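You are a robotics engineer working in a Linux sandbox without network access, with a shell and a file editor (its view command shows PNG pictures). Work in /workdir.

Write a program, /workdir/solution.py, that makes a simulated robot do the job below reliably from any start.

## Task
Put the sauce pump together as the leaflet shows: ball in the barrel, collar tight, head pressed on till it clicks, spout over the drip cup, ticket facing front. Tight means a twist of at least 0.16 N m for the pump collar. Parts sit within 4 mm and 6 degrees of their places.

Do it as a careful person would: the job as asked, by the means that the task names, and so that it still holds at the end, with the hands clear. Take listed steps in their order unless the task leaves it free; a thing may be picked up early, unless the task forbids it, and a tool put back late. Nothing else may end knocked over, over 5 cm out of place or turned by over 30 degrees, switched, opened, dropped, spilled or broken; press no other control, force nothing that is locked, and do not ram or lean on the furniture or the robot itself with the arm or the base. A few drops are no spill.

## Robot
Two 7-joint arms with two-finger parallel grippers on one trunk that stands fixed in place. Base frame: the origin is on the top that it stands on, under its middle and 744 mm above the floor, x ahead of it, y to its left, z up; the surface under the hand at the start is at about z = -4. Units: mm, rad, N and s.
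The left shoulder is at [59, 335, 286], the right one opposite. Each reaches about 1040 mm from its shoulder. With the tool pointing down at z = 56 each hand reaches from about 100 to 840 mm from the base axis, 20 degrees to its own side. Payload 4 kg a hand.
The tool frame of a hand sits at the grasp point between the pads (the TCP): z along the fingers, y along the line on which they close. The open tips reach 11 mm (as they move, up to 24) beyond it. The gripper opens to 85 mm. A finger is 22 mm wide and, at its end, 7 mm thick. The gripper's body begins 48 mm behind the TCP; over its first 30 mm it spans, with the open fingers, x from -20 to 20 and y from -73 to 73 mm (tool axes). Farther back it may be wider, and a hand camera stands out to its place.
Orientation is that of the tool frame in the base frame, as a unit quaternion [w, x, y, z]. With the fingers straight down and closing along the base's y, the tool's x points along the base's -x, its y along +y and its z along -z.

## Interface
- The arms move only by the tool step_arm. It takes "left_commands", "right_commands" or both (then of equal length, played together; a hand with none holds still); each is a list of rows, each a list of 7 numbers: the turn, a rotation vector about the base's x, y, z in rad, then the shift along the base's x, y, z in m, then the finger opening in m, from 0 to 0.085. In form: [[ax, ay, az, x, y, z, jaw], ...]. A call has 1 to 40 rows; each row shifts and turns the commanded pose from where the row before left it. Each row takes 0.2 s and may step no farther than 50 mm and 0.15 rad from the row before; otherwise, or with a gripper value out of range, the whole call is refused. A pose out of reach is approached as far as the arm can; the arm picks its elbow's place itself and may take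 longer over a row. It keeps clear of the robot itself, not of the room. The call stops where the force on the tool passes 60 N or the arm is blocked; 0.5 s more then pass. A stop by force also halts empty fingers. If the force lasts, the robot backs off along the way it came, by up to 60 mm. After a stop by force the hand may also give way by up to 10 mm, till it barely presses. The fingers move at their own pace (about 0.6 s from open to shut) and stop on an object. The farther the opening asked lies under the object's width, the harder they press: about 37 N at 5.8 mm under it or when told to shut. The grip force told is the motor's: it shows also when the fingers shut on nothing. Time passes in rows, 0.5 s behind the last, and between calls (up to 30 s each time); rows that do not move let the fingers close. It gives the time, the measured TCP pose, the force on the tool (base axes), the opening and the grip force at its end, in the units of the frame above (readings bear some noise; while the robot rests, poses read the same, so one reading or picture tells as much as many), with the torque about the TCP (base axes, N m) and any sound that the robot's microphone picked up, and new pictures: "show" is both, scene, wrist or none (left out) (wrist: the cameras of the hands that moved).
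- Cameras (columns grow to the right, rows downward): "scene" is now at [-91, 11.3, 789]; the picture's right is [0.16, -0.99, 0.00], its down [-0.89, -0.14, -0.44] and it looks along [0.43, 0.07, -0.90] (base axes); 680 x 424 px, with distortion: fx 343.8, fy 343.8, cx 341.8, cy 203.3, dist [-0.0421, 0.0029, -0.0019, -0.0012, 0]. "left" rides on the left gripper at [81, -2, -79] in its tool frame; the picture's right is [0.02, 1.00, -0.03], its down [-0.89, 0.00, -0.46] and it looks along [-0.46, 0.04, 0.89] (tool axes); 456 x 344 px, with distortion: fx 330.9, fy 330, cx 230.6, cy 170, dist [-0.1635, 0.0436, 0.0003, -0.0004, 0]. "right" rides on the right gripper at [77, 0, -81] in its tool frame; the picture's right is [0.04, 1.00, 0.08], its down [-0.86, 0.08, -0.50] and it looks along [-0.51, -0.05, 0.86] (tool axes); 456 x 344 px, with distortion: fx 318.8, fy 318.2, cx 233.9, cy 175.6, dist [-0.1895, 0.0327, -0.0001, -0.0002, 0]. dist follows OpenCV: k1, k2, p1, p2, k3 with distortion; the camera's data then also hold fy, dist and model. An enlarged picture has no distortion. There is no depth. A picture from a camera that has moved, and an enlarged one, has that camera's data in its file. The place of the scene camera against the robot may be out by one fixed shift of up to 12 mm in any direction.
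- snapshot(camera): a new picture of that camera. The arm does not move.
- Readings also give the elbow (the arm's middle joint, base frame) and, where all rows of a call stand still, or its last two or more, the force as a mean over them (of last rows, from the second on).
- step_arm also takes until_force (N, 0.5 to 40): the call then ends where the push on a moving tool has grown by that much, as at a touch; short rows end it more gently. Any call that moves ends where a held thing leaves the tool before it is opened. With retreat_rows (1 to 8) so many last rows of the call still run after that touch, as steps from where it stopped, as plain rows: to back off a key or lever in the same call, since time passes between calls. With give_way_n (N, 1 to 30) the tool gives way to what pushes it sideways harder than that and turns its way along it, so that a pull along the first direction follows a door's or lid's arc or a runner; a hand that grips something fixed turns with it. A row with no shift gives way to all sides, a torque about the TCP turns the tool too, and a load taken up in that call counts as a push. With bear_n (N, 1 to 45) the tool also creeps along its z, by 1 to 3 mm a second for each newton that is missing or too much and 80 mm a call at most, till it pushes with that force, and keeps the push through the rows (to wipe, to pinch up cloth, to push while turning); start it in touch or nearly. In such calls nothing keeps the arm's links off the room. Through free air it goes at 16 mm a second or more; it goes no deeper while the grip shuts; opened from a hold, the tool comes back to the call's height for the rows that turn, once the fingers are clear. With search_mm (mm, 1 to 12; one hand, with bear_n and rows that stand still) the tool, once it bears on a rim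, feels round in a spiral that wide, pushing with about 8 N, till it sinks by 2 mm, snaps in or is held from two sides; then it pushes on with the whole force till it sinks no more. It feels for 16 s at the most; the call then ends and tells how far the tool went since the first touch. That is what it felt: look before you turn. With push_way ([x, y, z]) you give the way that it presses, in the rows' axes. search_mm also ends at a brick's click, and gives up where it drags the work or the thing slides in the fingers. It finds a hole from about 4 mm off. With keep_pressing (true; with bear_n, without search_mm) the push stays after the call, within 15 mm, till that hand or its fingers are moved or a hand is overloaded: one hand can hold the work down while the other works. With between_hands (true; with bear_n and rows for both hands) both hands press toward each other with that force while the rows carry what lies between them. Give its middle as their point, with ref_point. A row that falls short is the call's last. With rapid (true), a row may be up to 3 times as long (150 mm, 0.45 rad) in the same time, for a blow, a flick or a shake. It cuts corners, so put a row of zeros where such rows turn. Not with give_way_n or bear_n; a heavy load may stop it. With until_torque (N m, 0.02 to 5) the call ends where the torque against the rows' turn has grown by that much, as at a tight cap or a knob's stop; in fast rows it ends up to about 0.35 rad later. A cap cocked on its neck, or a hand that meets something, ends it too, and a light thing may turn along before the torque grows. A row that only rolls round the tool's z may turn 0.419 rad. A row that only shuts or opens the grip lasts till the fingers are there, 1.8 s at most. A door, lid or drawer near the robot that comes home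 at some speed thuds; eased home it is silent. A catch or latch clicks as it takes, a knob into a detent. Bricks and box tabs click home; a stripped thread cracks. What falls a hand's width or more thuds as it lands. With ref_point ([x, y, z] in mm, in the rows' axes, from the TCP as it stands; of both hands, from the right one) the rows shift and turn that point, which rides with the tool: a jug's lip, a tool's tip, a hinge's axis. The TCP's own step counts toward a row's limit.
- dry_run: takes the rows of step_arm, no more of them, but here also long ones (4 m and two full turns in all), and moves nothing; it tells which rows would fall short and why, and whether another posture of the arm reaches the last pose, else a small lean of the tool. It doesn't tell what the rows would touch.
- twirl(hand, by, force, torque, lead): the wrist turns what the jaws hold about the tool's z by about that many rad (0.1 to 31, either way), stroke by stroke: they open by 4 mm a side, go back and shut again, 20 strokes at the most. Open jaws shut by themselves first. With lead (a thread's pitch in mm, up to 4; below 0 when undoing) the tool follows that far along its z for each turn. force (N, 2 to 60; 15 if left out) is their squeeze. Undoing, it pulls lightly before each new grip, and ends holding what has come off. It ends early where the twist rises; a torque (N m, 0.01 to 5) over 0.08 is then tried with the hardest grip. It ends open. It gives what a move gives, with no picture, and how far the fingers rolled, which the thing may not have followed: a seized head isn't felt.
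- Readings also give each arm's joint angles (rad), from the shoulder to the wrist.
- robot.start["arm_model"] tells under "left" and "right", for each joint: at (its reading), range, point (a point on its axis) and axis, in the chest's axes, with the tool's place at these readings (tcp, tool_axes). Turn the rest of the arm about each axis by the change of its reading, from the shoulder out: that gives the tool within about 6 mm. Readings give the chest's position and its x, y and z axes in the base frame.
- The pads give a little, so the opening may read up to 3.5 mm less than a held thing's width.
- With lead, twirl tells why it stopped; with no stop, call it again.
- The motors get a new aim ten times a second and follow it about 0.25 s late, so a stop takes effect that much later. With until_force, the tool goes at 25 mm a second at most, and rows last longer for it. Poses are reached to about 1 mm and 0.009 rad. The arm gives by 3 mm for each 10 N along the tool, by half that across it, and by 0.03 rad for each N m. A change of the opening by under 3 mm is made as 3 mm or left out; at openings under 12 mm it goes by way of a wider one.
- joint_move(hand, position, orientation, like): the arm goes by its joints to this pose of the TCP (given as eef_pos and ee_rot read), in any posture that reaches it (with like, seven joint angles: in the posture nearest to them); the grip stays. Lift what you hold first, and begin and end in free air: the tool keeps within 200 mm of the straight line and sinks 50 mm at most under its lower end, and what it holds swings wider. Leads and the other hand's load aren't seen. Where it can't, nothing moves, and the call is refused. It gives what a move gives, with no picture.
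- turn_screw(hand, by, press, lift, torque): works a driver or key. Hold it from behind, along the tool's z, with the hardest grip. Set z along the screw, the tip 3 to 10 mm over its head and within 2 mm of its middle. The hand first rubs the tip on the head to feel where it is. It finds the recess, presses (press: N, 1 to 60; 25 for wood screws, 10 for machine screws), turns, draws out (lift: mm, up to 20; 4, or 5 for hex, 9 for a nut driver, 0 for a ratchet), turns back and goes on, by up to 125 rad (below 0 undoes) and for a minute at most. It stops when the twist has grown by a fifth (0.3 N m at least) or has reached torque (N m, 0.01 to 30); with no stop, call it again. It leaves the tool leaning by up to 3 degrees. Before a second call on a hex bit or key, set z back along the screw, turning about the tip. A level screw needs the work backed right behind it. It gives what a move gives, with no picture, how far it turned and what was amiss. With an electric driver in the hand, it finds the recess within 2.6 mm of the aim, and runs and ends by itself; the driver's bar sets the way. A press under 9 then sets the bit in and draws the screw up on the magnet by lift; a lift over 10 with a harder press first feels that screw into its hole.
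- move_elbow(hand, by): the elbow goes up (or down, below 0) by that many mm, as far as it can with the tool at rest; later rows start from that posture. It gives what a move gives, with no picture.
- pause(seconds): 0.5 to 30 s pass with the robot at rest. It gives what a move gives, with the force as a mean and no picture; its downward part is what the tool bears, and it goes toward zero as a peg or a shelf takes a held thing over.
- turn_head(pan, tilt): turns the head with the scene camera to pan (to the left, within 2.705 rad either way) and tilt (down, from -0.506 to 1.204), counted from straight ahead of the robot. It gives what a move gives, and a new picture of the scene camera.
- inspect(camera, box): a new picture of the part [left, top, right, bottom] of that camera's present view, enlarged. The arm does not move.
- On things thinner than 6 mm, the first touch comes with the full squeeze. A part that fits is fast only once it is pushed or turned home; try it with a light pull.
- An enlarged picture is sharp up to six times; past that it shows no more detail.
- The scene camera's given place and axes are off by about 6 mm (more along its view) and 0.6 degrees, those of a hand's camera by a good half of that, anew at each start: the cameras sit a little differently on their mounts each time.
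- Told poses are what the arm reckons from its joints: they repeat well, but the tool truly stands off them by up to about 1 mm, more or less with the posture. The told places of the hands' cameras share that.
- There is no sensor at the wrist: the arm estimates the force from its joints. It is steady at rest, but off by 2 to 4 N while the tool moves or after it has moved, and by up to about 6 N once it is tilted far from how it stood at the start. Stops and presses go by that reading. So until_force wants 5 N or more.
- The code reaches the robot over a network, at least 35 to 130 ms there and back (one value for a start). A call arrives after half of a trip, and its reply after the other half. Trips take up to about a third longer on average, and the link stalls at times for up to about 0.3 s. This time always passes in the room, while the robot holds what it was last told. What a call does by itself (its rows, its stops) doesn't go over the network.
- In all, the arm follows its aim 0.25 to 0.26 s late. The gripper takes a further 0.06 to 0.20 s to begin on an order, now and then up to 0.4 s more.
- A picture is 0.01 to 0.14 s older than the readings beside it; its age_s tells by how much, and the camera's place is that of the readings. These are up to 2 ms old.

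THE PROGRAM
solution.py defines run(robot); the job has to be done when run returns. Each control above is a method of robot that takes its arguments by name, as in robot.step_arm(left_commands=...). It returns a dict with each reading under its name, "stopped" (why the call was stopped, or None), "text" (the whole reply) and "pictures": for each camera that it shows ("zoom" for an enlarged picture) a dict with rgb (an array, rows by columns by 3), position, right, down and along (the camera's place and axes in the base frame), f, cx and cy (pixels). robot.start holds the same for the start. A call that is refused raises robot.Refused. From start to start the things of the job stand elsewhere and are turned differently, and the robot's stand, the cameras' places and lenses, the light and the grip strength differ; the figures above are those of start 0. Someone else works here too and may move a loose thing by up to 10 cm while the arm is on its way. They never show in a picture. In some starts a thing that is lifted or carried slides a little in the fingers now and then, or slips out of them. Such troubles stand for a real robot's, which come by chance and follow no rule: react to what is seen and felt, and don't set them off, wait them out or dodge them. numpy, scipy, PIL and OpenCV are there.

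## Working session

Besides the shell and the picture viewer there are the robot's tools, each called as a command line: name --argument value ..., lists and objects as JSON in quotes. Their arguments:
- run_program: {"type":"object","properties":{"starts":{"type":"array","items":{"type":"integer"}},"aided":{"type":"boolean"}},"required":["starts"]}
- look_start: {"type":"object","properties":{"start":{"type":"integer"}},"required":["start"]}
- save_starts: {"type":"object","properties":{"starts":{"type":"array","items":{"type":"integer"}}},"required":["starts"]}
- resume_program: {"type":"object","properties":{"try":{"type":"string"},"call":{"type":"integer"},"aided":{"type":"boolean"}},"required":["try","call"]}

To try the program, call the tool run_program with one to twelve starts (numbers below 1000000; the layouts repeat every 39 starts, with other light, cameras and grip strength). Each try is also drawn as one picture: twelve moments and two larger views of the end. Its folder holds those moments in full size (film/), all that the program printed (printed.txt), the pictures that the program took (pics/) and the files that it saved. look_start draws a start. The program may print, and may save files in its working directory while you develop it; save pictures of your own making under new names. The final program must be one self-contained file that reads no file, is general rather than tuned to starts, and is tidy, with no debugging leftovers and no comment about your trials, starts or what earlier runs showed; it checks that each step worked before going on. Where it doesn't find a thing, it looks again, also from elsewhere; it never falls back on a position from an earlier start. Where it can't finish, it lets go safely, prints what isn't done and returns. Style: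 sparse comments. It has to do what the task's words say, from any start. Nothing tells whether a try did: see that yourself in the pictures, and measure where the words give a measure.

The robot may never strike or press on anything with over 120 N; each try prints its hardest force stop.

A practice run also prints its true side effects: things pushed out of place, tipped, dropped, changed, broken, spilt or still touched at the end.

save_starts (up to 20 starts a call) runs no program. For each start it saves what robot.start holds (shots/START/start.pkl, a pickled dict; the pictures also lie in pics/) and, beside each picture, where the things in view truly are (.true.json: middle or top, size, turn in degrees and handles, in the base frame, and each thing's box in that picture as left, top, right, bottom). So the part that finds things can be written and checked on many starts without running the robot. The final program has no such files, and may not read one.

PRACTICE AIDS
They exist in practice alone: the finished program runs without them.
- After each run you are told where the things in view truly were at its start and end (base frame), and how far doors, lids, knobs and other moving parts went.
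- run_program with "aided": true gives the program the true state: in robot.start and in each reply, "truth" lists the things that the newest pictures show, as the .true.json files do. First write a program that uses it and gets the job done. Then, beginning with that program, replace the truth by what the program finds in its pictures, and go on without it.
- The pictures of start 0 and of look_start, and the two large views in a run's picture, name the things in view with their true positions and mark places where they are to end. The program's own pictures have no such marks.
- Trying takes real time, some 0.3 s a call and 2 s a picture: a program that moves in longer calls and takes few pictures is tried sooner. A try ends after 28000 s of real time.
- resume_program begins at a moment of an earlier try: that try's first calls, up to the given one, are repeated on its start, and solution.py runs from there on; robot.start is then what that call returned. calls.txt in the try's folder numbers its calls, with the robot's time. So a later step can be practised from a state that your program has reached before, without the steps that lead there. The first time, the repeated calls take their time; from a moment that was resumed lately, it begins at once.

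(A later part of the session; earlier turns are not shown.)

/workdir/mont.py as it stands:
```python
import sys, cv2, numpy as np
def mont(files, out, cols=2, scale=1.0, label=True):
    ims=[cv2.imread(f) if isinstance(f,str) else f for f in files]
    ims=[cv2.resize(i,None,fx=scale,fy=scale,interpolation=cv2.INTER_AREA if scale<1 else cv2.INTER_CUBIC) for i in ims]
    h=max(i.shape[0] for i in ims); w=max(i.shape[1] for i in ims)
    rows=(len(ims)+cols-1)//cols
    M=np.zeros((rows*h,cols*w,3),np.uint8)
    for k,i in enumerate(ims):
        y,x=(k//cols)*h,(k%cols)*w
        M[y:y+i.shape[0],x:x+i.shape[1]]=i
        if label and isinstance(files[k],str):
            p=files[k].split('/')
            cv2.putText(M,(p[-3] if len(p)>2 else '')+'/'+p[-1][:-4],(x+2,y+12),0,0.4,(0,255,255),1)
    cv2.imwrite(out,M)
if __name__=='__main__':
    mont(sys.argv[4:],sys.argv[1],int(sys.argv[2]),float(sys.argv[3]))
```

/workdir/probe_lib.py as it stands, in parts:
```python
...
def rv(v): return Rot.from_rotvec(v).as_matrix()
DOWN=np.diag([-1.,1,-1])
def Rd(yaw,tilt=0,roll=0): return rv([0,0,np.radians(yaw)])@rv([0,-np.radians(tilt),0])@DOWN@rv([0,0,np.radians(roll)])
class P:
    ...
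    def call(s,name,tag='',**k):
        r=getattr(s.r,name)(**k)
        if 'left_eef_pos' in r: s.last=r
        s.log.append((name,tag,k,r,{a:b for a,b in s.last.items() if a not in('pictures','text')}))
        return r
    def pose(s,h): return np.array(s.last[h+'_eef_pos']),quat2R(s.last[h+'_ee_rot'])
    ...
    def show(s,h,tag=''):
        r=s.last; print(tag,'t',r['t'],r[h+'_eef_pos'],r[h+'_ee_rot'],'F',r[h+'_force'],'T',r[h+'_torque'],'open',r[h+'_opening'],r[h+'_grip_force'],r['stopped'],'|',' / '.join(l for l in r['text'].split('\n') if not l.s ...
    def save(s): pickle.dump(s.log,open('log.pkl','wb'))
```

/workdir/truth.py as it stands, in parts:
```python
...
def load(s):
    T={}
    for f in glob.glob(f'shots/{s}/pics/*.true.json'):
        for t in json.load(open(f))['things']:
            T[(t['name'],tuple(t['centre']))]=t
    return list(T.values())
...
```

```bash
cd /workdir; D=$(ls -d runs/* | tail -1); cat $D/printed.txt; ls $D $D/pics/*.png
```

```text
/workdir/runs/004_start0 2 ['Refused', 'start']
move t 1.7 [375.1, -213.1, 351.1] [0.0, 0.0, 1.0, 0.001] F [-0.8, 1.0, -1.7] T [-0.23, 0.09, -0.02] open 85.1 0.1 None | 
['stopped', 'text', 't', 'left_eef_pos', 'left_ee_rot', 'left_force', 'left_torque', 'left_opening', 'left_grip_force', 'left_joint angles', 'left_elbow', 'right_eef_pos', 'right_ee_rot', 'right_force', 'right_torque', 'right_opening', 'right_grip_force', 'right_joint angles', 'right_elbow', "right joints allow a turn about the tool's z of", 'chest position', 'chest axes', 'head pan, tilt', 'pictures']
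[0, 0, 0] t 2.4 [375.4, -212.4, 351.2] [0.0, 0.0, 1.0, 0.0] F [-0.7, 1.0, -1.5] T [-0.23, 0.1, -0.02] open 85.1 0.0 None | 
[0, 0, 0] t 3.2 [375.4, -212.5, 351.2] [0.0, 0.0, 1.0, 0.0] F [-0.8, 0.9, -1.7] T [-0.21, 0.1, -0.02] open 85.1 0.0 None | 
[0.3, 0, 0] t 3.9 [376.2, -212.5, 351.1] [0.0, 0.0, 1.0, 0.0] F [-1.1, 0.8, -1.4] T [-0.22, -0.02, -0.01] open 85.1 0.1 None | 
[0.3, 0, 0] t 4.7 [376.2, -212.5, 351.1] [0.0, 0.0, 1.0, 0.0] F [-1.1, 0.9, -1.5] T [-0.25, -0.01, -0.01] open 85.1 0.1 None | 
[0.3, 0, 0] t 5.4 [376.2, -212.5, 351.2] [0.0, 0.0, 1.0, 0.0] F [-0.9, 0.6, -1.5] T [-0.2, 0.01, -0.01] open 85.1 0.1 None | 
[-0.3, 0, 0] t 6.2 [376.2, -212.5, 351.2] [0.0, 0.0, 1.0, 0.0] F [-1.1, 0.9, -1.7] T [-0.23, -0.01, -0.01] open 85.1 0.0 None | 
[-0.3, 0, 0] t 6.9 [376.2, -212.5, 351.2] [0.0, 0.0, 1.0, 0.0] F [-0.9, 0.7, -1.6] T [-0.21, 0.02, -0.01] open 85.1 0.2 None | 
[-0.3, 0, 0] t 7.7 [375.6, -212.5, 351.2] [0.001, 0.0, 1.0, 0.0] F [-0.7, 0.9, -2.0] T [-0.23, -0.07, 0.0] open 85.1 0.0 None | 
[-1, 0, 0] t 8.4 [374.8, -212.6, 351.0] [0.0, 0.0, 1.0, 0.0] F [-1.0, 0.8, -2.3] T [-0.14, -0.01, 0.03] open 85.1 0.0 None | 
[-1, 0, 0] t 9.1 [374.3, -212.6, 351.2] [0.0, 0.0, 1.0, 0.0] F [-0.7, 0.5, -1.8] T [-0.14, 0.01, 0.03] open 85.1 0.1 None | 
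[1, 0, 0] t 9.9 [374.3, -212.6, 351.1] [0.0, 0.0, 1.0, 0.0] F [-0.6, 0.5, -1.7] T [-0.15, 0.02, 0.03] open 85.1 0.1 None | 
[1, 0, 0] t 10.6 [375.3, -212.4, 351.0] [0.0, 0.0, 1.0, 0.0] F [-0.7, 0.3, -1.4] T [-0.11, -0.04, 0.03] open 85.1 0.2 None | 
[0, 1, 0] t 11.4 [376.0, -211.4, 351.0] [0.0, 0.0, 1.0, 0.0] F [-0.4, 0.5, -1.1] T [-0.15, 0.04, 0.02] open 85.1 0.0 None | 
[0, 1, 0] t 12.1 [375.9, -210.1, 351.1] [0.0, 0.0, 1.0, 0.0] F [-0.2, 0.4, -1.1] T [-0.1, 0.1, 0.0] open 85.1 0.0 None | 
[0, -1, 0] t 12.8 [376.2, -211.5, 350.8] [0.0, 0.0, 1.0, 0.0] F [-0.6, 0.9, -1.2] T [-0.18, -0.02, -0.01] open 85.1 0.0 None | 
[0, -1, 0] t 13.6 [375.5, -212.7, 351.9] [0.001, 0.0, 1.0, 0.0] F [-1.3, 0.6, -0.6] T [-0.06, -0.06, -0.08] open 85.1 0.1 None | 
[0, 0, -30] t 14.3 [376.0, -213.0, 321.2] [0.0, 0.0, 1.0, 0.0] F [0.1, 0.0, -1.0] T [-0.04, 0.07, 0.17] open 85.1 0.1 None | 
[0, 0, -1] t 15.2 [376.0, -212.8, 320.7] [0.0, 0.0, 1.0, 0.0] F [0.1, -0.2, -0.5] T [-0.02, 0.06, 0.23] open 85.1 0.0 None | 
[0, 0, 1] t 16.0 [375.8, -213.0, 321.6] [0.0, 0.0, 1.0, 0.0] F [0.5, 0.0, -1.5] T [0.01, 0.1, 0.06] open 85.1 0.0 None | 
[0, 0, 30] t 16.7 [375.8, -212.9, 351.4] [0.001, 0.0, 1.0, 0.0] F [-0.3, 1.2, -0.4] T [-0.11, -0.03, -0.13] open 85.1 0.1 None | 
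real 12.080009937286377
{'stopped': None, 'text': 'right hand would fall short: row 1 (row 1: joint 4, 7 at its end (1 is at the shoulder); short by 151.0 mm and 0.0 rad; no clear posture reaches the last pose from here)', 'right hand would fall short': 'row 1 (row 1: joint 4, 7 at its end (1 is at the shoulder); short by 151.0 mm and 0.0 rad; no clear posture reaches the last pose from here)', 'pictures': {}}
{'stopped': None, 'text': "right hand would fall short: row 1 (row 1: the arm would meet the robot's body; short by 28.0 mm and 0.0 rad; no clear posture reaches the last pose from here; it does with the tool turned by [0.0, 0.262, 0.0] rad about the base axes)", 'right hand would fall short': "row 1 (row 1: the arm would meet the robot's body; short by 28.0 mm and 0.0 rad; no clear posture reaches the last pose from here; it does with the tool turned by [0.0, 0.262, 0.0] rad about the base axes)", 'pictures': {}}
{'stopped': None, 'text': 'right hand would fall short: row 2, 3 (row 2: joint 6, 7 at its end (1 is at the shoulder); short by 1.0 mm and 1.1 rad; another posture of the arm reaches the last pose)', 'right hand would fall short': 'row 2, 3 (row 2: joint 6, 7 at its end (1 is at the shoulder); short by 1.0 mm and 1.1 rad; another posture of the arm reaches the last pose)', 'pictures': {}}
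{'stopped': None, 'text': 'every row is in reach', 'every row is in reach': '', 'pictures': {}}
real 12.84581995010376
t: 29.5
left_eef_pos: [487.3, 583.7, 291.2]
left_ee_rot: [0.0, 0.0, 1.0, 0.0]
left_force: [-0.1, -0.1, 0.2]
left_torque: [0.04, -0.02, 0.04]
left_opening: 85.1
left_grip_force: 0.0
left_joint angles: [-0.183, 0.497, 0.595, 1.319, -0.274, 1.405, -2.375]
left_elbow: [259.1, 374.0, 654.1]
right_eef_pos: [349.5, -149.8, 329.6]
right_ee_rot: [0.0, 0.708, -0.706, 0.002]
right_force: [-1.9, 1.1, -2.2]
right_torque: [-0.32, -0.24, 0.07]
right_opening: 85.1
right_grip_force: 0.0
right_joint angles: [-1.543, -0.632, -1.307, 1.677, -0.606, 1.634, -1.319]
right_elbow: [43.3, -77.0, 622.0]
chest position: [-0.3, -0.0, 285.9]
chest axes: [[1.0, 0.0, 0.0], [0.0, 1.0, 0.0], [0.0, 0.0, 1.0]]
head pan, tilt: [0.161, 1.115]
real 20.345181941986084
jaw t 30.6 [349.5, -149.8, 329.5] [0.0, 0.708, -0.706, 0.002] F [-2.1, 0.9, -2.0] T [-0.29, -0.26, 0.07] open 60.0 0.0 None | 
jaw t 31.8 [349.5, -149.8, 329.6] [0.0, 0.708, -0.706, 0.002] F [-2.0, 1.0, -2.3] T [-0.31, -0.25, 0.07] open 40.1 0.0 None | 
jaw t 32.9 [349.5, -149.8, 329.5] [0.0, 0.708, -0.706, 0.002] F [-2.0, 0.9, -2.3] T [-0.29, -0.26, 0.07] open 19.9 0.0 None | 
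jaw t 33.9 [349.5, -149.8, 329.5] [0.0, 0.708, -0.706, 0.002] F [-2.0, 1.0, -2.3] T [-0.31, -0.25, 0.07] open 10.1 0.0 None | 
jaw t 34.8 [349.5, -149.8, 329.5] [0.0, 0.708, -0.706, 0.002] F [-2.0, 1.0, -2.2] T [-0.3, -0.26, 0.06] open 0.0 28.4 None | 
jaw t 36.2 [349.8, -150.0, 329.5] [0.0, 0.708, -0.706, 0.002] F [-1.9, 0.9, -2.0] T [-0.17, -0.28, 0.05] open 85.1 0.1 None | 
real 27.190096616744995
0.82 times; it has an f, cx and cy of its own {'position': array([ 349.9, -226. ,  410.5]), 'right': array([-0.9954, -0.0422, -0.0864]), 'down': array([-0.0799,  0.8632,  0.4985]), 'along': array([ 0.0536,  0.5031, -0.8626]), 'f': 260.6, 'cx': 235.4, 'cy': 177.5, 'age_s': 0.141} (347, 456, 3) ['stopped', 'text', '0.82 times; it has an f, cx and cy of its own', 'pictures']
3.31 times; it has an f, cx and cy of its own {'position': array([ 349.9, -226. ,  410.5]), 'right': array([-0.9954, -0.0422, -0.0864]), 'down': array([-0.0799,  0.8632,  0.4985]), 'along': array([ 0.0535,  0.5031, -0.8626]), 'f': 1055.8, 'cx': 516.6, 'cy': 262.9, 'age_s': 0.135} (347, 456, 3)
refused 400 is not a number from 0 to 344
1.18 times; it has an f, cx and cy of its own {'position': array([ 349.9, -226. ,  410.5]), 'right': array([-0.9954, -0.0423, -0.0864]), 'down': array([-0.0799,  0.8632,  0.4985]), 'along': array([ 0.0536,  0.5031, -0.8626]), 'f': 375.8, 'cx': 233.8, 'cy': 86.8, 'age_s': 0.132} (347, 456, 3)
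real 28.349565505981445
t: 37.8
left_eef_pos: [487.3, 583.7, 291.2]
left_ee_rot: [0.0, 0.0, 1.0, 0.0]
left_force: [-0.2, 0.0, 0.1]
left_torque: [0.03, -0.03, 0.04]
left_opening: 85.1
left_grip_force: 0.0
left_joint angles: [-0.183, 0.497, 0.595, 1.319, -0.274, 1.405, -2.375]
left_elbow: [259.1, 374.0, 654.1]
right_eef_pos: [349.8, -150.0, 329.6]
right_ee_rot: [0.0, 0.708, -0.706, 0.002]
right_force: [-2.1, 0.8, -2.0]
right_torque: [-0.16, -0.31, 0.05]
right_opening: 85.1
right_grip_force: 0.1
right_joint angles: [-1.546, -0.632, -1.309, 1.677, -0.606, 1.634, -1.318]
right_elbow: [44.1, -77.2, 622.0]
chest position: [-0.3, -0.0, 285.9]
chest axes: [[1.0, 0.0, 0.0], [0.0, 1.0, 0.0], [0.0, 0.0, 1.0]]
head pan, tilt: [0.0, 1.201] {'position': array([-97.7,  -0. , 783.3]), 'right': array([-2.e-04, -1.e+00,  0.e+00]), 'down': array([-9.326e-01,  2.000e-04, -3.609e-01]), 'along': array([ 3.609e-01, -1.000e-04, -9.326e-01]), 'f': 343.8, 'cx': 341.8, 'cy': 203.3, 'fy': 343.8, 'dist': array([-0.0421,  0.0029, -0.0019, -0.0012,  0.    ]), 'model': 'radial', 'age_s': 0.125}
{'position': array([-88.5,  49.1, 806. ]), 'right': array([ 0.5661, -0.8243,  0.    ]), 'down': array([-0.6453, -0.4432, -0.6222]), 'along': array([ 0.5129,  0.3522, -0.7829]), 'f': 343.8, 'cx': 341.8, 'cy': 203.3, 'fy': 343.8, 'dist': array([-0.0421,  0.0029, -0.0019, -0.0012,  0.    ]), 'model': 'radial', 'age_s': 0.107}
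real 31.368969678878784
 t 42.6 [399.9, 400.4, 401.0] [0.382, 0.597, 0.594, -0.379] F [0.1, -1.0, -0.8] T [0.13, -0.23, -0.19] open 85.1 0.1 None | 
 t 45.7 [349.9, -150.1, 330.2] [0.0, 0.003, 1.0, 0.0] F [-0.5, 1.0, -1.2] T [-0.26, -0.12, 0.0] open 85.1 0.1 None | 
 t 50.7 [299.8, 399.2, 399.0] [0.218, 0.783, 0.374, -0.446] F [0.4, -1.7, 0.1] T [0.43, -0.15, 0.02] open 85.1 0.1 None | 
real 41.707433462142944
runs/004_start0/pics/000_left.png
runs/004_start0/pics/000_right.png
runs/004_start0/pics/000_scene.png
runs/004_start0/pics/031_right.png
runs/004_start0/pics/032_right.png
runs/004_start0/pics/033_right.png
runs/004_start0/pics/034_right.png
runs/004_start0/pics/035_right.png
runs/004_start0/pics/037_right.png
runs/004_start0/pics/038_zoom.png
runs/004_start0/pics/039_zoom.png
runs/004_start0/pics/040_zoom.png
runs/004_start0/pics/041_scene.png
runs/004_start0/pics/042_scene.png
runs/004_start0/pics/044_zoom.png
runs/004_start0/pics/045_zoom.png
runs/004_start0/pics/048_zoom.png
runs/004_start0/pics/051_zoom.png

runs/004_start0:
calls.txt
film
film.png
log.pkl
pics
printed.txt
solution.py
```

```bash
cd /workdir; P=runs/004_start0/pics; python3 mont.py v/a.png 4 1 $P/03[1357]_right.png $P/038_zoom.png $P/040_zoom.png $P/04[458]_zoom.png $P/051_zoom.png
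```

```text
(no output)
```

View /workdir/v/a.png

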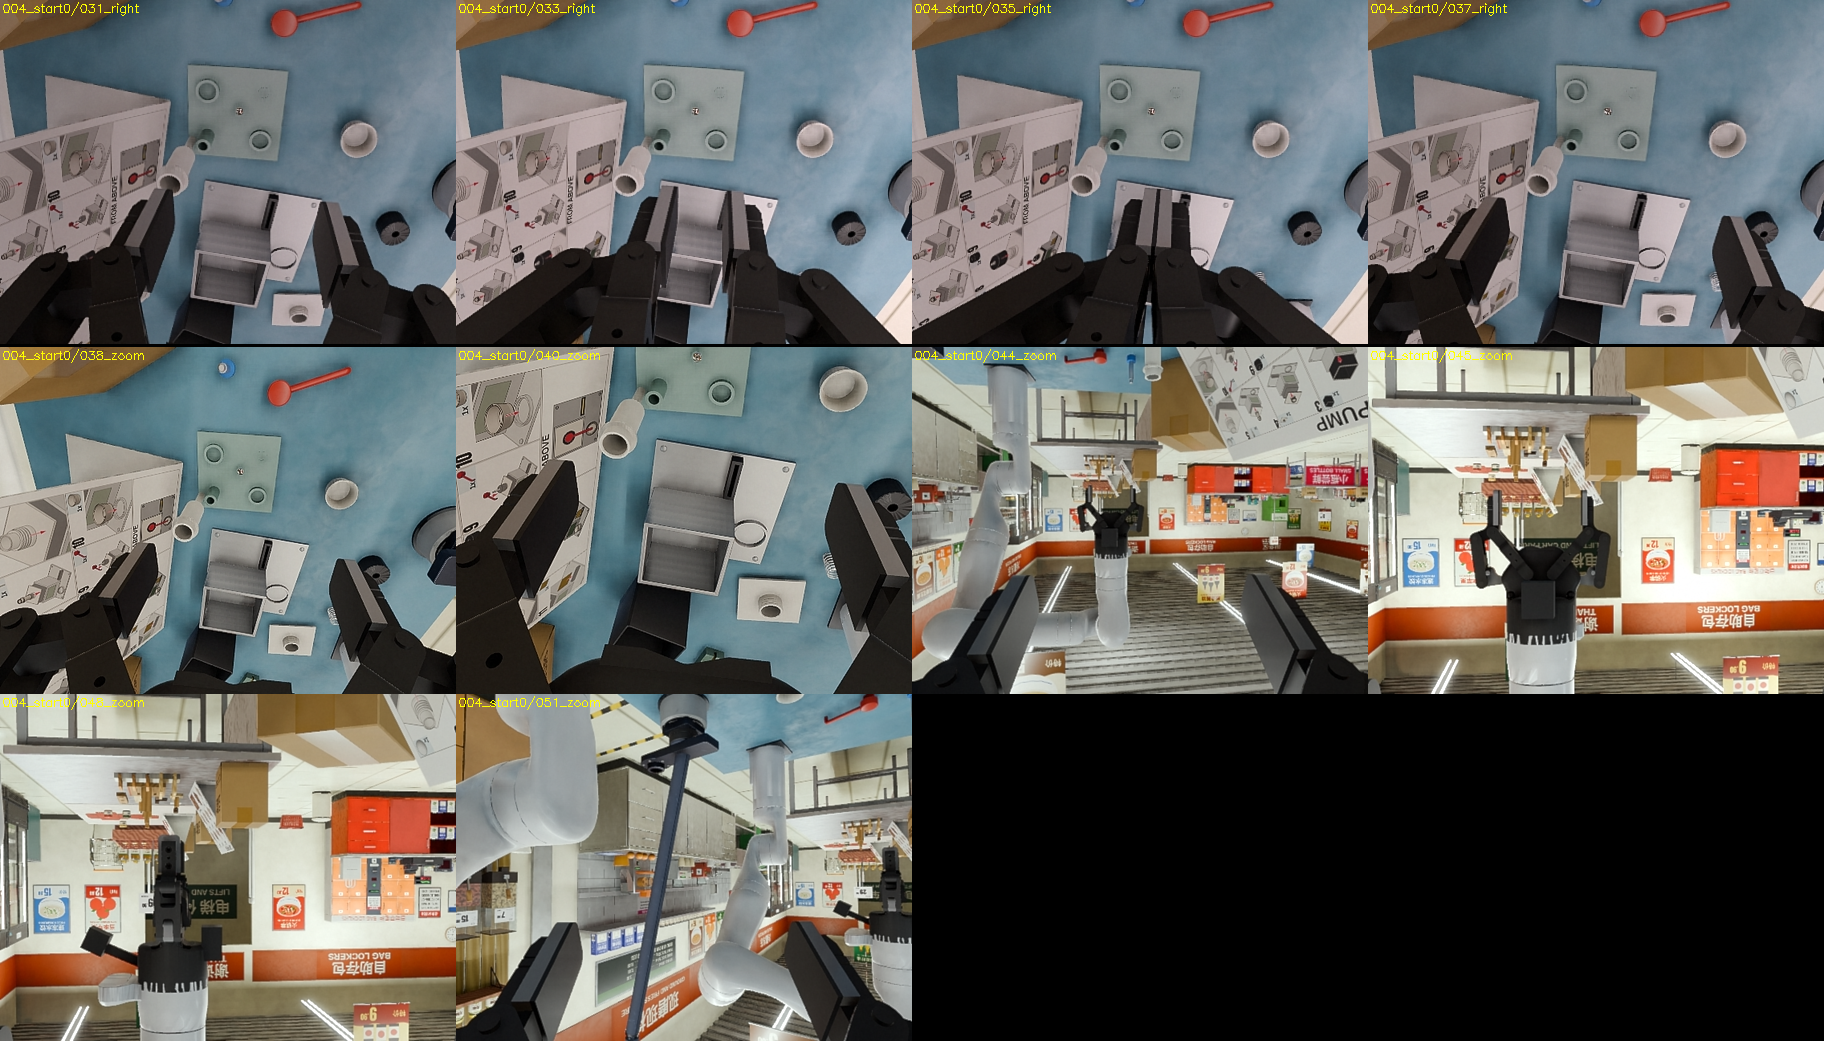

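View /workdir/runs/004_start0/film.png

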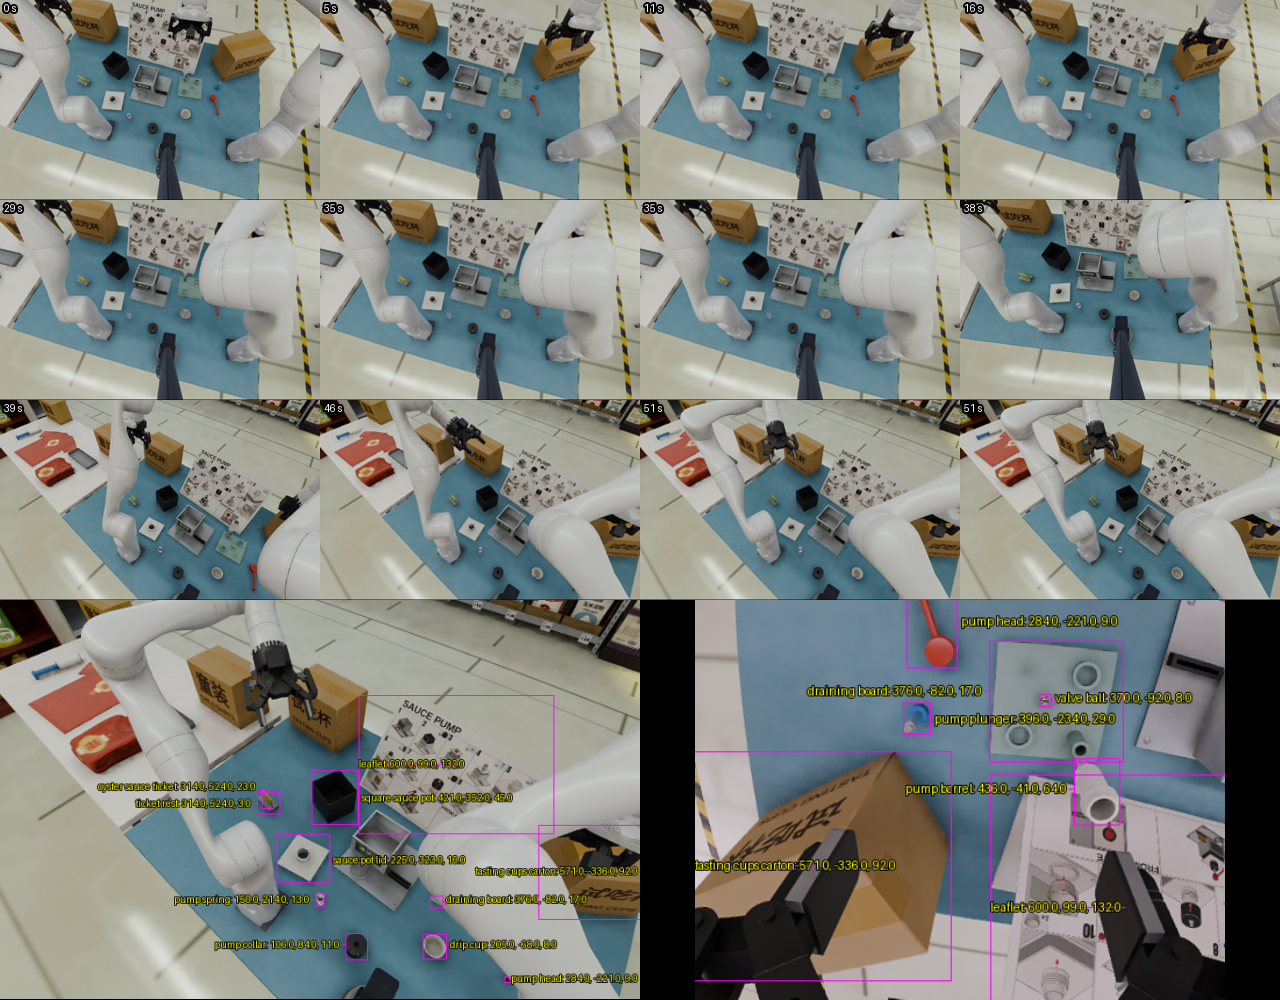

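```bash
cd /workdir; cat >> probe_lib.py <<'EOF'
SH={'left':np.array([60.,330,286]),'right':np.array([60.,-330,286])}
def wrap(a): return (a+np.pi)%(2*np.pi)-np.pi
def split(R):
    z=R[:,2]; ax=np.cross([0,0,-1],z); n=np.linalg.norm(ax)
    t=ax/n*np.arctan2(n,-z[2]) if n>1e-9 else np.zeros(3)
    Y=rv(-t)@R@DOWN.T
    return np.arctan2(Y[1,0],Y[0,0]),t
def azim(h,p,R):
    w=p-R[:,2]*309.5-SH[h]; return np.arctan2(w[1],w[0])
def path_rows(s,h,p,R):
    p0,R0=s.pose(h); y0,t0=split(R0); y1,t1=split(R); p=np.array(p,float)
    q7=s.last[h+'_joint angles'][6]*(1 if h=='right' else -1)
    r0=q7+wrap(y0-azim(h,p0,R0)-np.pi-q7); r1=wrap(y1-azim(h,p,R)-np.pi)
    dy=r1-r0+wrap(azim(h,p,R)-azim(h,p0,R0))
    n=int(max(1,np.ceil(np.linalg.norm(p-p0)/45),np.ceil((abs(dy)+np.linalg.norm(t1-t0))/0.14)))
    rows=[];Rp=R0
    for i in range(1,n+1):
        u=i/n; Rn=rv(t0+(t1-t0)*u)@rv([0,0,y0+dy*u])@DOWN
        rows.append([*map(float,Rot.from_matrix(Rn@Rp.T).as_rotvec()),*map(float,(p-p0)/n/1000),s.jaw[h]/1000]);Rp=Rn
    return rows
def go(s,h,p,R,hold=0):
    rows=path_rows(s,h,p,R)+[[0,0,0,0,0,0,s.jaw[h]/1000]]*hold
    if len(rows)<=40:
        d=s.call('dry_run',**{h+'_commands':rows})
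        if 'every' not in d['text']: print('skip',h,p,d['text'][-200:]); return False
    for i in range(0,len(rows),40):
        r=s.call('step_arm',**{h+'_commands':rows[i:i+40]})
        if r['stopped']: print('STOP',r['stopped']); return False
    return True
def proj(c,X):
    d=np.atleast_2d(X)-c['position']; z=d@c['along']; x=d@c['right']/z; y=d@c['down']/z
    k=c.get('dist',np.zeros(5)); r2=x*x+y*y; g=1+k[0]*r2+k[1]*r2*r2
    return np.c_[c['cx']+c['f']*x*g,c['cy']+c.get('fy',c['f'])*y*g],z
def zoom(s,cam,c,X,rad,tag):
    u,z=proj(c,X); u=u[0]; H,W=c['rgb'].shape[:2]
    if z[0]<30 or not(15<u[0]<W-15 and 15<u[1]<H-15): return
    r=max(c['f']*rad/z[0],26)
    b=[max(0,u[0]-r),max(0,u[1]-r),min(W,u[0]+r),min(H,u[1]+r)]
    return s.call('inspect',tag=tag,camera=cam,box=[float(x) for x in b])
EOF
cat probe_lib.py > solution.py; cat >> solution.py <<'EOF'
TH={'pot':([421,352,45],80),'lid':([225,323,10],70),'barrel':([436,-41,64],65),'barreltop':([436,-41,115],30),'ball':([370,-92,8],20),'spring':([150,214,13],25),'plunger':([396,-234,29],38),'cup':([205,-68,8],35),'ticket':([314,524,20],42),'collar':([106,84,11],35),'head':([284,-221,9],62),'board':([376,-82,5],85),'stand':([345,125,30],120),'slot':([305,60,10],45),'ring':([270,165,5],40),'leaflet':([575,105,100],150)}
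def run(robot):
    p=P(robot)
    def shoot(h):
        c=p.call('snapshot',tag='full',camera=h)['pictures'][h]
        for n,(X,r) in TH.items(): zoom(p,h,c,X,r,n)
    go(p,'left',[330,640,340],Rd(-130)); p.show('left'); print(p.last['left_joint angles'])
    for pos,R in [([380,0,330],Rd(0)),([420,-60,300],Rd(-90)),([420,100,310],Rd(-150)),([380,-100,280],Rd(180)),([330,-100,260],Rd(110)),([330,-330,230],Rd(100,35)),([330,30,240],Rd(-60,20)),([250,100,220],Rd(-15,25))]:
        if go(p,'right',pos,R,1): shoot('right'); print(p.last['right_joint angles'],p.last['right_elbow'])
    go(p,'right',[330,-640,340],Rd(130)); print(p.last['right_joint angles'])
    shoot('scene')
    for pos,R in [([400,420,300],Rd(-90)),([400,350,300],Rd(180)),([360,380,280],Rd(100)),([400,100,310],Rd(80)),([380,100,310],Rd(10)),([420,150,310],Rd(170)),([300,330,230],Rd(-85,35)),([230,150,220],Rd(0,25))]:
        if go(p,'left',pos,R,1): shoot('left'); print(p.last['left_joint angles'],p.last['left_elbow'])
    p.save()
EOF
```

```text
(no output)
```

run_program --starts '[0]'

```text
start 0: the program ran to its end; ended at 75 s after 217 calls; force stops 0; side effects: none; picture: runs/005_start0/film.png
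truly, at the start (base frame, mm): square sauce pot middle [421.0, 352.0, 45.0], turned -25.0 degrees; sauce pot lid middle [225.0, 323.0, 10.0], turned -176.0 degrees; pump barrel middle [436.0, -41.0, 64.0], turned -121.0 degrees; valve ball middle [370.0, -92.0, 8.0], turned 73.0 degrees; pump spring middle [150.0, 214.0, 13.0], turned -60.0 degrees; pump plunger middle [396.0, -234.0, 29.0], turned -157.0 degrees; drip cup middle [205.0, -68.0, 8.0], turned -104.0 degrees; oyster sauce ticket middle [314.0, 524.0, 23.0], turned 71.0 degrees; pump collar middle [106.0, 84.0, 11.0], turned -159.0 degrees; pump head middle [284.0, -221.0, 9.0], turned -71.0 degrees; tasting cups carton middle [714.0, 575.0, 92.0], turned -100.0 degrees; ticket rest middle [314.0, 524.0, 3.0], turned -109.0 degrees; draining board middle [376.0, -82.0, 17.0], turned -90.0 degrees; leaflet middle [600.0, 99.0, 132.0], turned -100.0 degrees; child shirts carton middle [613.0, 958.0, 91.0], turned -97.0 degrees
truly, at the end (base frame, mm): square sauce pot middle [421.0, 352.0, 45.0], turned -25.0 degrees; sauce pot lid middle [225.0, 323.0, 10.0], turned -176.0 degrees; pump barrel middle [436.0, -41.0, 64.0], turned -121.0 degrees; valve ball middle [370.0, -92.0, 8.0], turned 73.0 degrees; pump spring middle [150.0, 214.0, 13.0], turned -60.0 degrees; pump plunger middle [396.0, -234.0, 29.0], turned -157.0 degrees; drip cup middle [205.0, -68.0, 8.0], turned -104.0 degrees; oyster sauce ticket middle [314.0, 524.0, 23.0], turned 71.0 degrees; pump collar middle [106.0, 84.0, 11.0], turned -159.0 degrees; pump head middle [284.0, -221.0, 9.0], turned -71.0 degrees; draining board middle [376.0, -82.0, 17.0], turned -90.0 degrees; leaflet middle [600.0, 99.0, 132.0], turned -100.0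 degrees; ticket rest middle [314.0, 524.0, 3.0], turned -109.0 degrees
 t 4.0 [328.4, 639.9, 340.1] [0.001, 0.907, 0.421, 0.002] F [0.8, 0.3, -1.1] T [0.14, 0.06, 0.1] open 85.1 0.1 None | 
[-0.67, 0.236, 0.251, 1.485, -0.061, 1.428, 0.054]
[0.812, 0.358, 0.017, 1.34, -0.005, 1.443, 2.347] [166.0, -226.7, 680.1]
[0.869, 0.354, 0.333, 1.457, -0.12, 1.349, 1.044] [159.9, -219.9, 680.1]
[1.114, 0.648, 0.524, 0.988, -0.302, 1.574, -0.161] [179.0, -103.1, 619.9]
[1.162, 0.264, 0.702, 1.696, -0.182, 1.246, -0.421] [111.9, -228.1, 690.9]
[1.47, 0.208, 0.927, 1.861, -0.182, 1.159, -1.705] [77.0, -239.0, 696.1]
[0.199, 0.368, 0.955, 2.049, -0.628, 1.484, -0.335] [214.8, -307.0, 677.1]
[1.15, 0.52, 0.054, 1.445, 0.265, 1.377, 0.915] [149.9, -141.1, 650.8]
[1.367, 0.49, -0.098, 1.606, 0.52, 1.171, 1.19] [104.9, -138.1, 657.0]
[-0.003, 0.433, 1.302, 1.494, -0.412, 1.531, 0.419]
[0.506, 0.15, 0.897, 1.773, -0.126, 1.279, -1.147] [123.1, 304.0, 700.9]
[0.487, 0.096, 0.609, 1.798, -0.054, 1.264, 0.136] [101.8, 315.0, 704.1]
[0.356, 0.019, 0.546, 1.936, -0.014, 1.19, 1.587] [73.0, 332.0, 705.9]
[0.81, 0.251, 0.278, 1.564, -0.065, 1.339, 1.225] [137.8, 257.1, 693.0]
[0.661, 0.213, 0.054, 1.606, -0.01, 1.323, 2.361] [134.0, 279.1, 697.0]
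[0.86, 0.244, 0.52, 1.593, -0.124, 1.337, -0.155] [133.0, 254.9, 693.1]
[0.26, 0.211, 1.093, 2.22, -0.618, 1.354, -0.49] [153.1, 314.1, 695.9]
[1.222, -0.129, -0.105, 2.403, 0.564, 0.843, 1.44] [46.0, 382.9, 703.2]
```

```bash
cd /workdir; cat > pv.py <<'EOF'
import pickle,sys,cv2,numpy as np
from mont import mont
def pics(run):
    L=pickle.load(open(f'{run}/log.pkl','rb')); out=[]; v=-1
    for name,tag,k,r,last in L:
        if tag=='full': v+=1
        for cam,c in r.get('pictures',{}).items():
            c=dict(c); c.update(tag=tag,view=v,cam=k.get('camera',cam),last=last,i=len(out)); out.append(c)
    return out
def show(l,out='v/a.png',cols=4,scale=1):
    ims=[]
    for c in l:
        im=cv2.cvtColor(c['rgb'],cv2.COLOR_RGB2BGR)
        if im.shape[1]>500: im=im[40:387,112:568].copy()
        cv2.putText(im,f"{c['i']} v{c['view']} {c['tag']}",(2,12),0,0.45,(0,255,255),1); ims.append(im)
    mont(ims,out,cols,scale)
if __name__=='__main__':
    Pp=pics(sys.argv[1])
    l=[c for c in Pp if c['tag'] in sys.argv[3:] or str(c['i']) in sys.argv[3:]]
    sc=float(sys.argv[2]); show(l,cols=int(4/sc),scale=sc)
EOF
python3 -c "
from pv import *
P=pics('runs/005_start0')
import collections
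d=collections.defaultdict(list)
for c in P: d[c['tag']].append((c['i'],c['view']))
for k,v in d.items(): print(k,' '.join(f'{a}/v{b}' for a,b in v))
show([c for c in P if c['view'] in (5,15) and c['tag'] not in ('full','leaflet')][:20])
"
```

```text
full 0/v0 8/v1 16/v2 30/v3 43/v4 56/v5 73/v6 81/v7 90/v8 107/v9 116/v10 125/v11 129/v12 138/v13 146/v14 159/v15 173/v16
barrel 1/v0 9/v1 18/v2 31/v3 46/v4 59/v5 74/v6 82/v7 93/v8 140/v13 149/v14 160/v15 175/v16
barreltop 2/v0 10/v1 19/v2 32/v3 47/v4 60/v5 75/v6 83/v7 94/v8 141/v13 150/v14 161/v15 176/v16
ball 3/v0 11/v1 20/v2 33/v3 48/v4 61/v5 76/v6 84/v7 95/v8 142/v13 151/v14 162/v15
plunger 4/v0 12/v1 22/v2 35/v3 63/v5 77/v6 85/v7 97/v8 164/v15
board 5/v0 15/v1 26/v2 39/v3 52/v4 68/v5 80/v6 86/v7 102/v8 143/v13 155/v14 168/v15
stand 6/v0 27/v2 40/v3 53/v4 69/v5 87/v7 103/v8 112/v9 122/v10 134/v12 144/v13 156/v14 169/v15 177/v16
leaflet 7/v0 72/v5 89/v7 106/v8 115/v9 137/v12 145/v13 172/v15 180/v16
cup 13/v1 23/v2 36/v3 50/v4 64/v5 78/v6 98/v8 153/v14 165/v15
head 14/v1 25/v2 38/v3 67/v5 79/v6 101/v8 167/v15
lid 17/v2 45/v4 58/v5 92/v8 109/v9 118/v10 127/v11 131/v12 148/v14
spring 21/v2 34/v3 49/v4 62/v5 96/v8 110/v9 119/v10 132/v12 152/v14 163/v15
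collar 24/v2 37/v3 51/v4 66/v5 100/v8 111/v9 121/v10 154/v14 166/v15
slot 28/v2 41/v3 54/v4 70/v5 88/v7 104/v8 113/v9 123/v10 135/v12 157/v14 170/v15 178/v16
ring 29/v2 42/v3 55/v4 71/v5 105/v8 114/v9 124/v10 136/v12 158/v14 171/v15 179/v16
pot 44/v4 57/v5 91/v8 108/v9 117/v10 126/v11 130/v12 139/v13 147/v14 174/v16
ticket 65/v5 99/v8 120/v10 128/v11 133/v12
```

View /workdir/v/a.png

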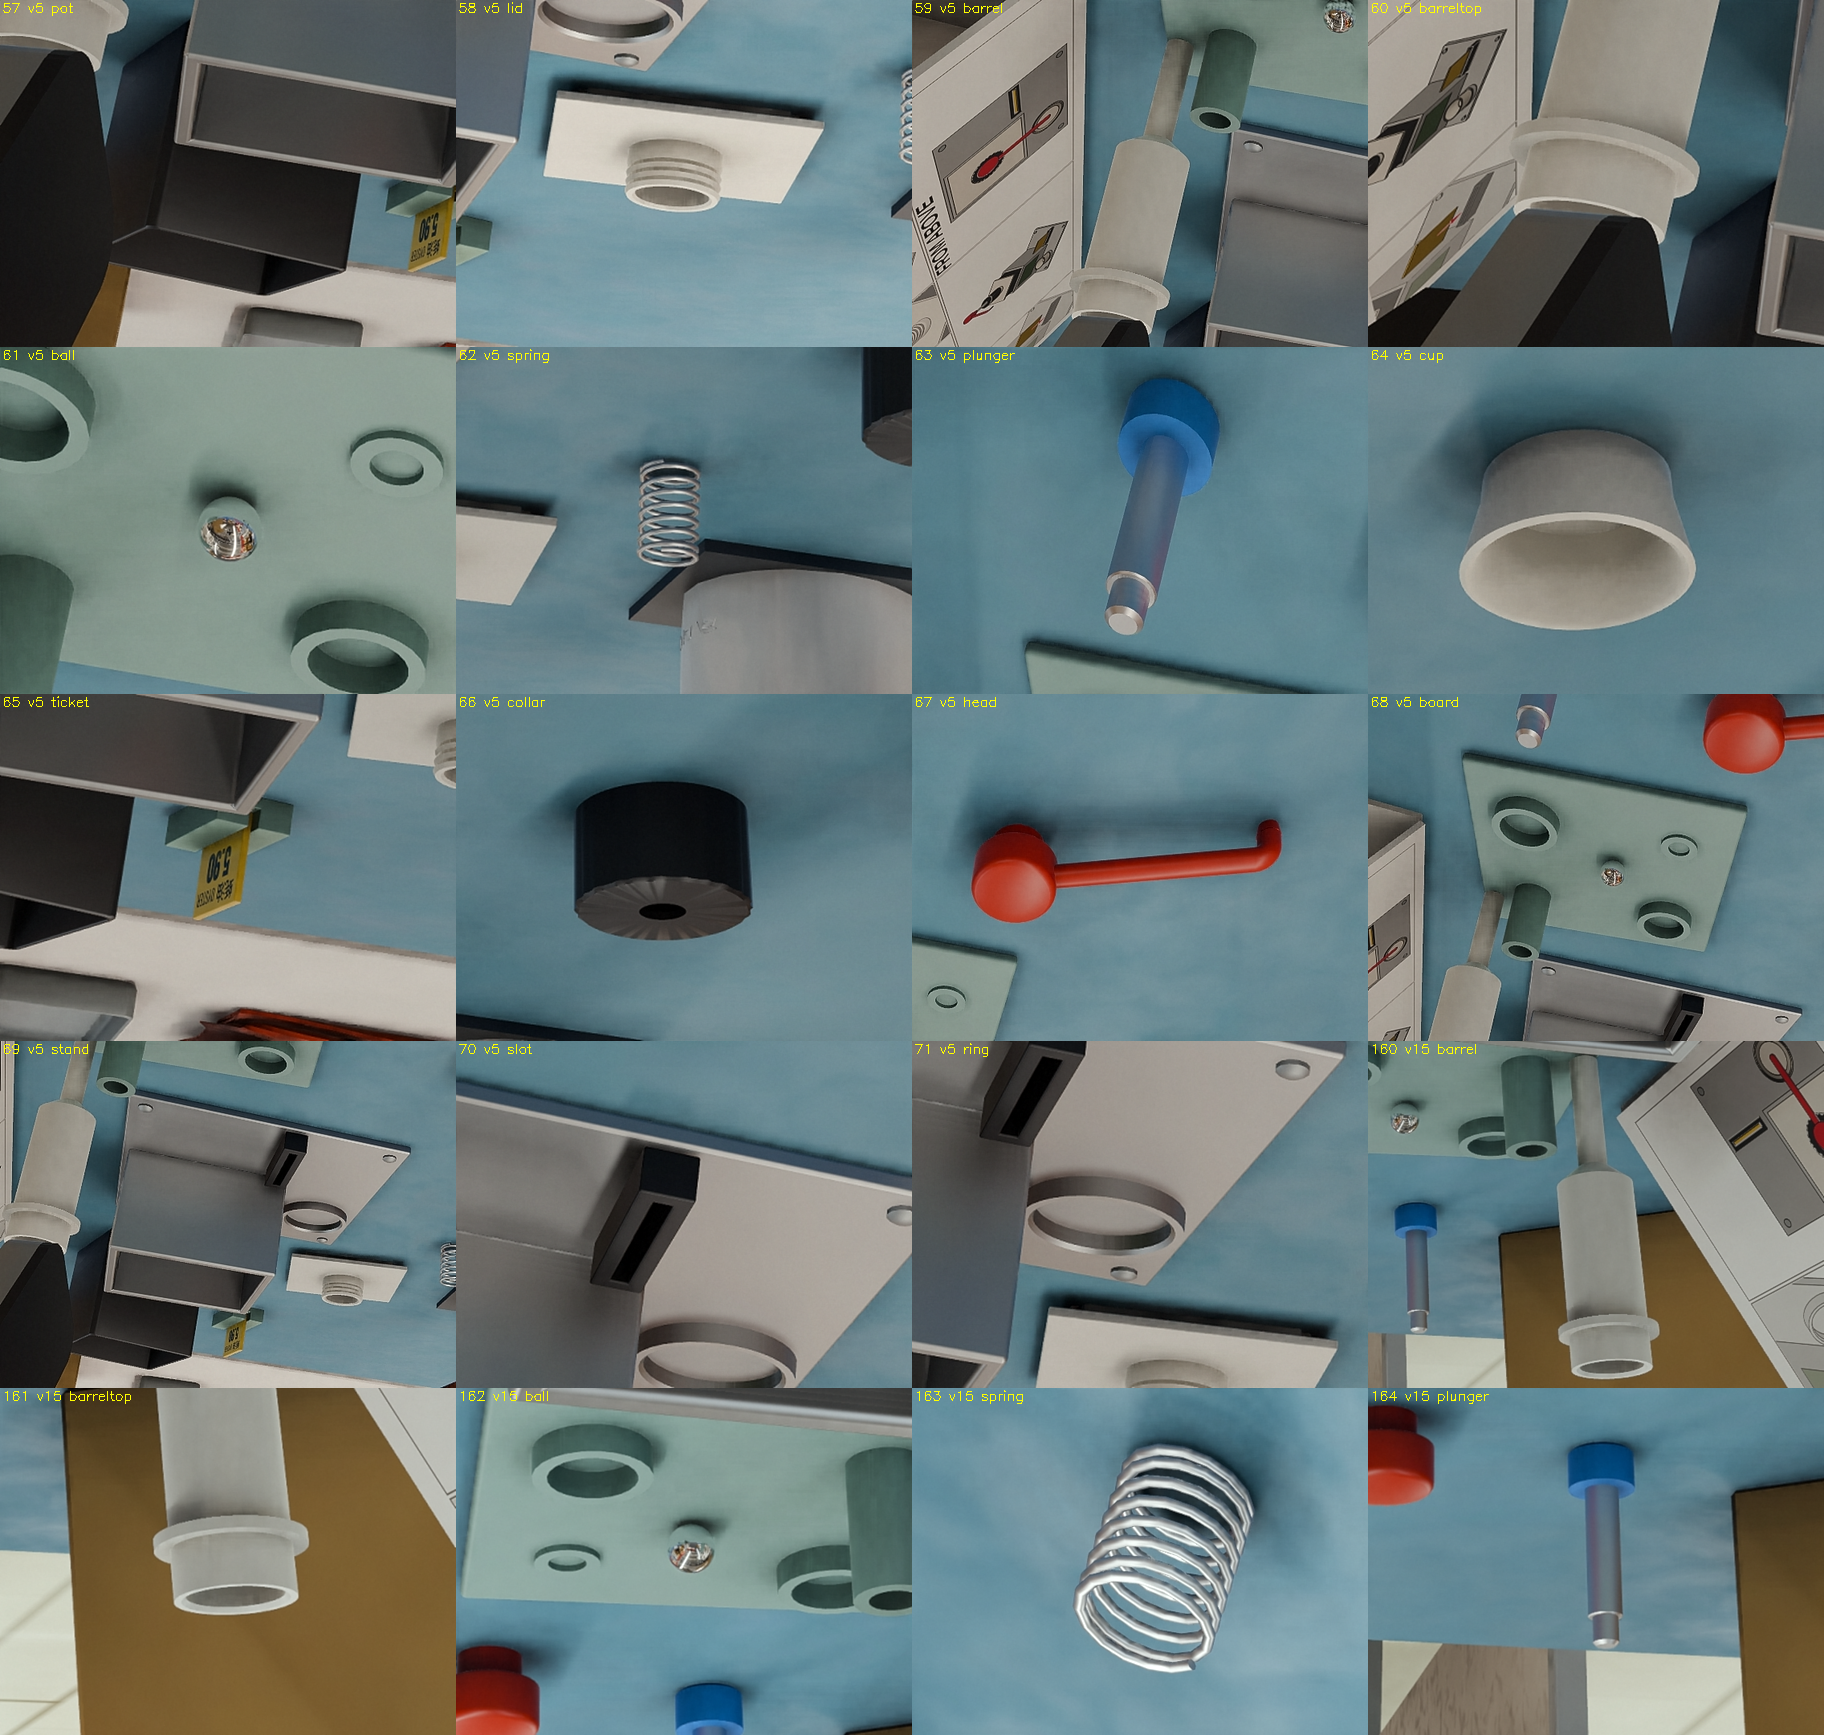

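```bash
cd /workdir; cat > t1.py <<'EOF'
import json,numpy as np
np.set_printoptions(precision=1,suppress=True)
from pv import *
def ray(c,u): 
    d=np.array(c['along'])+np.array(c['right'])*(u[0]-c['cx'])/c['f']+np.array(c['down'])*(u[1]-c['cy'])/c['f']; return d/np.linalg.norm(d)
def atz(c,u,z):
    d=ray(c,u); o=np.array(c['position']); return o+d*(z-o[2])/d[2]
c=json.load(open('runs/003_start0/pics/011_zoom.json'))
pl=[atz(c,u,0) for u in [(152,333),(463,410),(534,154)]]; print('plate',pl)
ex=pl[2]-pl[1]; print(np.linalg.norm(ex),np.linalg.norm(pl[0]-pl[1]),np.degrees(np.arctan2(ex[1],ex[0]))); ex/=np.linalg.norm(ex); R=np.array([ex,np.cross([0,0,1],ex),[0,0,1]])
print('bottom',[atz(c,u,0) for u in [(196,244),(372,284)]])
for z in (70,75,80): print(z,[atz(c,u,z) for u in [(242,30),(417,67),(368,226),(178,183)]])
z=75
o=np.mean([atz(c,u,z) for u in [(242,30),(417,67),(368,226),(178,183)]],0); o[2]=0; print(o)
L=lambda u,z:R@(atz(c,u,z)-o)
print('outer',[L(u,z) for u in [(242,30),(417,67),(368,226),(178,183)]]);print('inner',[L(u,z) for u in [(247,39),(407,73),(362,217),(190,178)]])
print('plate',[R@(p-o) for p in pl]); print('ring',[L(u,6) for u in [(264,309),(221,309),(307,309),(227,309)]]); print('slot',[L(u,13) for u in [(389,256),(493,280),(488,298),(385,273),(395,263),(484,290)]])
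print('screws',[L(u,1) for u in [(174,322),(449,390),(513,163)]])
P=pics('runs/005_start0')
def prof(i,axis,pts,off):
    c=P[i]; o=c['position']; out=[]
    for u in pts:
        d=ray(c,np.array(u)-off); h=d[:2]; t=(np.array(axis)-o[:2])@h/(h@h); X=o+t*d
        out.append(np.array([np.cross(np.r_[h,0]/np.linalg.norm(h),np.r_[X[:2]-axis,0])[2],X[2]]))
    print(i,out)
prof(160,[436,-41],[(1571,1058),(1595,1058),(1580,1163),(1607,1161),(1558,1184),(1632,1181),(1558,1329),(1659,1325),(1560,1338),(1660,1333),(1571,1368),(1652,1364),(1579,1368),(1644,1364)],(1368,1041))
prof(164,[396,-234],[(1568,1452),(1633,1452),(1568,1486),(1634,1486),(1587,1617),(1623,1617),(1592,1640),(1619,1640),(1597,1644),(1615,1644)],(1368,1388))
prof(64,[205,-68],[(1487,470),(1671,470),(1481,510),(1675,510),(1459,572),(1696,570),(1473,575),(1683,573)],(1368,347))
prof(58,[225,323],[(628,153),(721,155),(625,195),(720,197),(636,196),(710,198)],(456,0))
EOF
python3 t1.py; python3 pv.py runs/005_start0 1 167 101 79 25 99 120 128 133 117 126 127 131 156 157 158 144
```

```text
plate [array([248.8, 236.8,   0. ]), array([229.5,  45.1,   0. ]), array([410.8,  26.9,   0. ])]
182.2192867526647 192.70906063016503 -5.711029786135148
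bottom [array([312.4, 224.8,   0. ]), array([302.5, 112.4,   0. ])]
70 [array([425.8, 212.5,  70. ]), array([416. , 102.9,  70. ]), array([303.6, 112.2,  70. ]), array([314. , 225.3,  70. ])]
75 [array([422.2, 211.1,  75. ]), array([412.4, 102.2,  75. ]), array([300.9, 111.5,  75. ]), array([311.2, 223.8,  75. ])]
80 [array([418.7, 209.7,  80. ]), array([408.9, 101.6,  80. ]), array([298.1, 110.8,  80. ]), array([308.4, 222.3,  80. ])]
[361.7 162.2   0. ]
outer [array([55.4, 54.7, 75. ]), array([ 56.5, -54.6,  75. ]), array([-55.5, -56.4,  75. ]), array([-56.4,  56.3,  75. ])]
inner [array([49.8, 49.7, 75. ]), array([ 50.8, -50. ,  75. ]), array([-50.8, -51.5,  75. ]), array([-51.5,  50.8,  75. ])]
plate [array([-119.7,   63. ,    0. ]), array([-119.8, -129.7,    0. ]), array([  62.4, -129.7,    0. ])]
ring [array([-89.8,   1.5,   6. ]), array([-96.4,  26.5,   6. ]), array([-83.1, -23.4,   6. ]), array([-95.5,  23. ,   6. ])]
slot [array([-39.2, -62.4,  13. ]), array([ -38.9, -127.2,   13. ]), array([ -51.4, -127.2,   13. ]), array([-51. , -63.2,  13. ]), array([-42.9, -67.2,  13. ]), array([ -46.8, -123.6,   13. ])]
screws [array([-109.8,   52.4,    1. ]), array([-110.1, -118.6,    1. ]), array([  51.8, -118.4,    1. ])]
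160 [array([-3. , -2.5]), array([ 6.6, -1.5]), array([-3.3, 43.6]), array([ 7.2, 43.7]), array([-12.5,  51.8]), array([15.9, 53. ]), array([-17. , 109.1]), array([ 19.8, 110. ]), array([-16.5, 112.5]), array([ 19.8, 113. ]), array([-13.4, 123.8]), array([ 15.7, 124.1]), array([-10.5, 123.9]), array([ 12.9, 123.9])]
164 [array([-8.6, -8.9]), array([13.2, -8.2]), array([-8.9,  3.2]), array([13.1,  3.8]), array([-3.8, 47.9]), array([ 7.9, 48.2]), array([-2.4, 55.5]), array([ 6.3, 55.8]), array([-0.8, 56.9]), array([ 5., 57.])]
64 [array([-22.8,  -6.4]), array([17., -5.]), array([-23.9,   4.2]), array([17.7,  5.3]), array([-28.3,  20.2]), array([21.7, 20.7]), array([-25.3,  20.8]), array([19. , 21.2])]
58 [array([-23.3,   3.9]), array([14.9,  1.1]), array([-22.9,  21.8]), array([15.8, 19. ]), array([-18.3,  21.8]), array([11.8, 19.7])]
```

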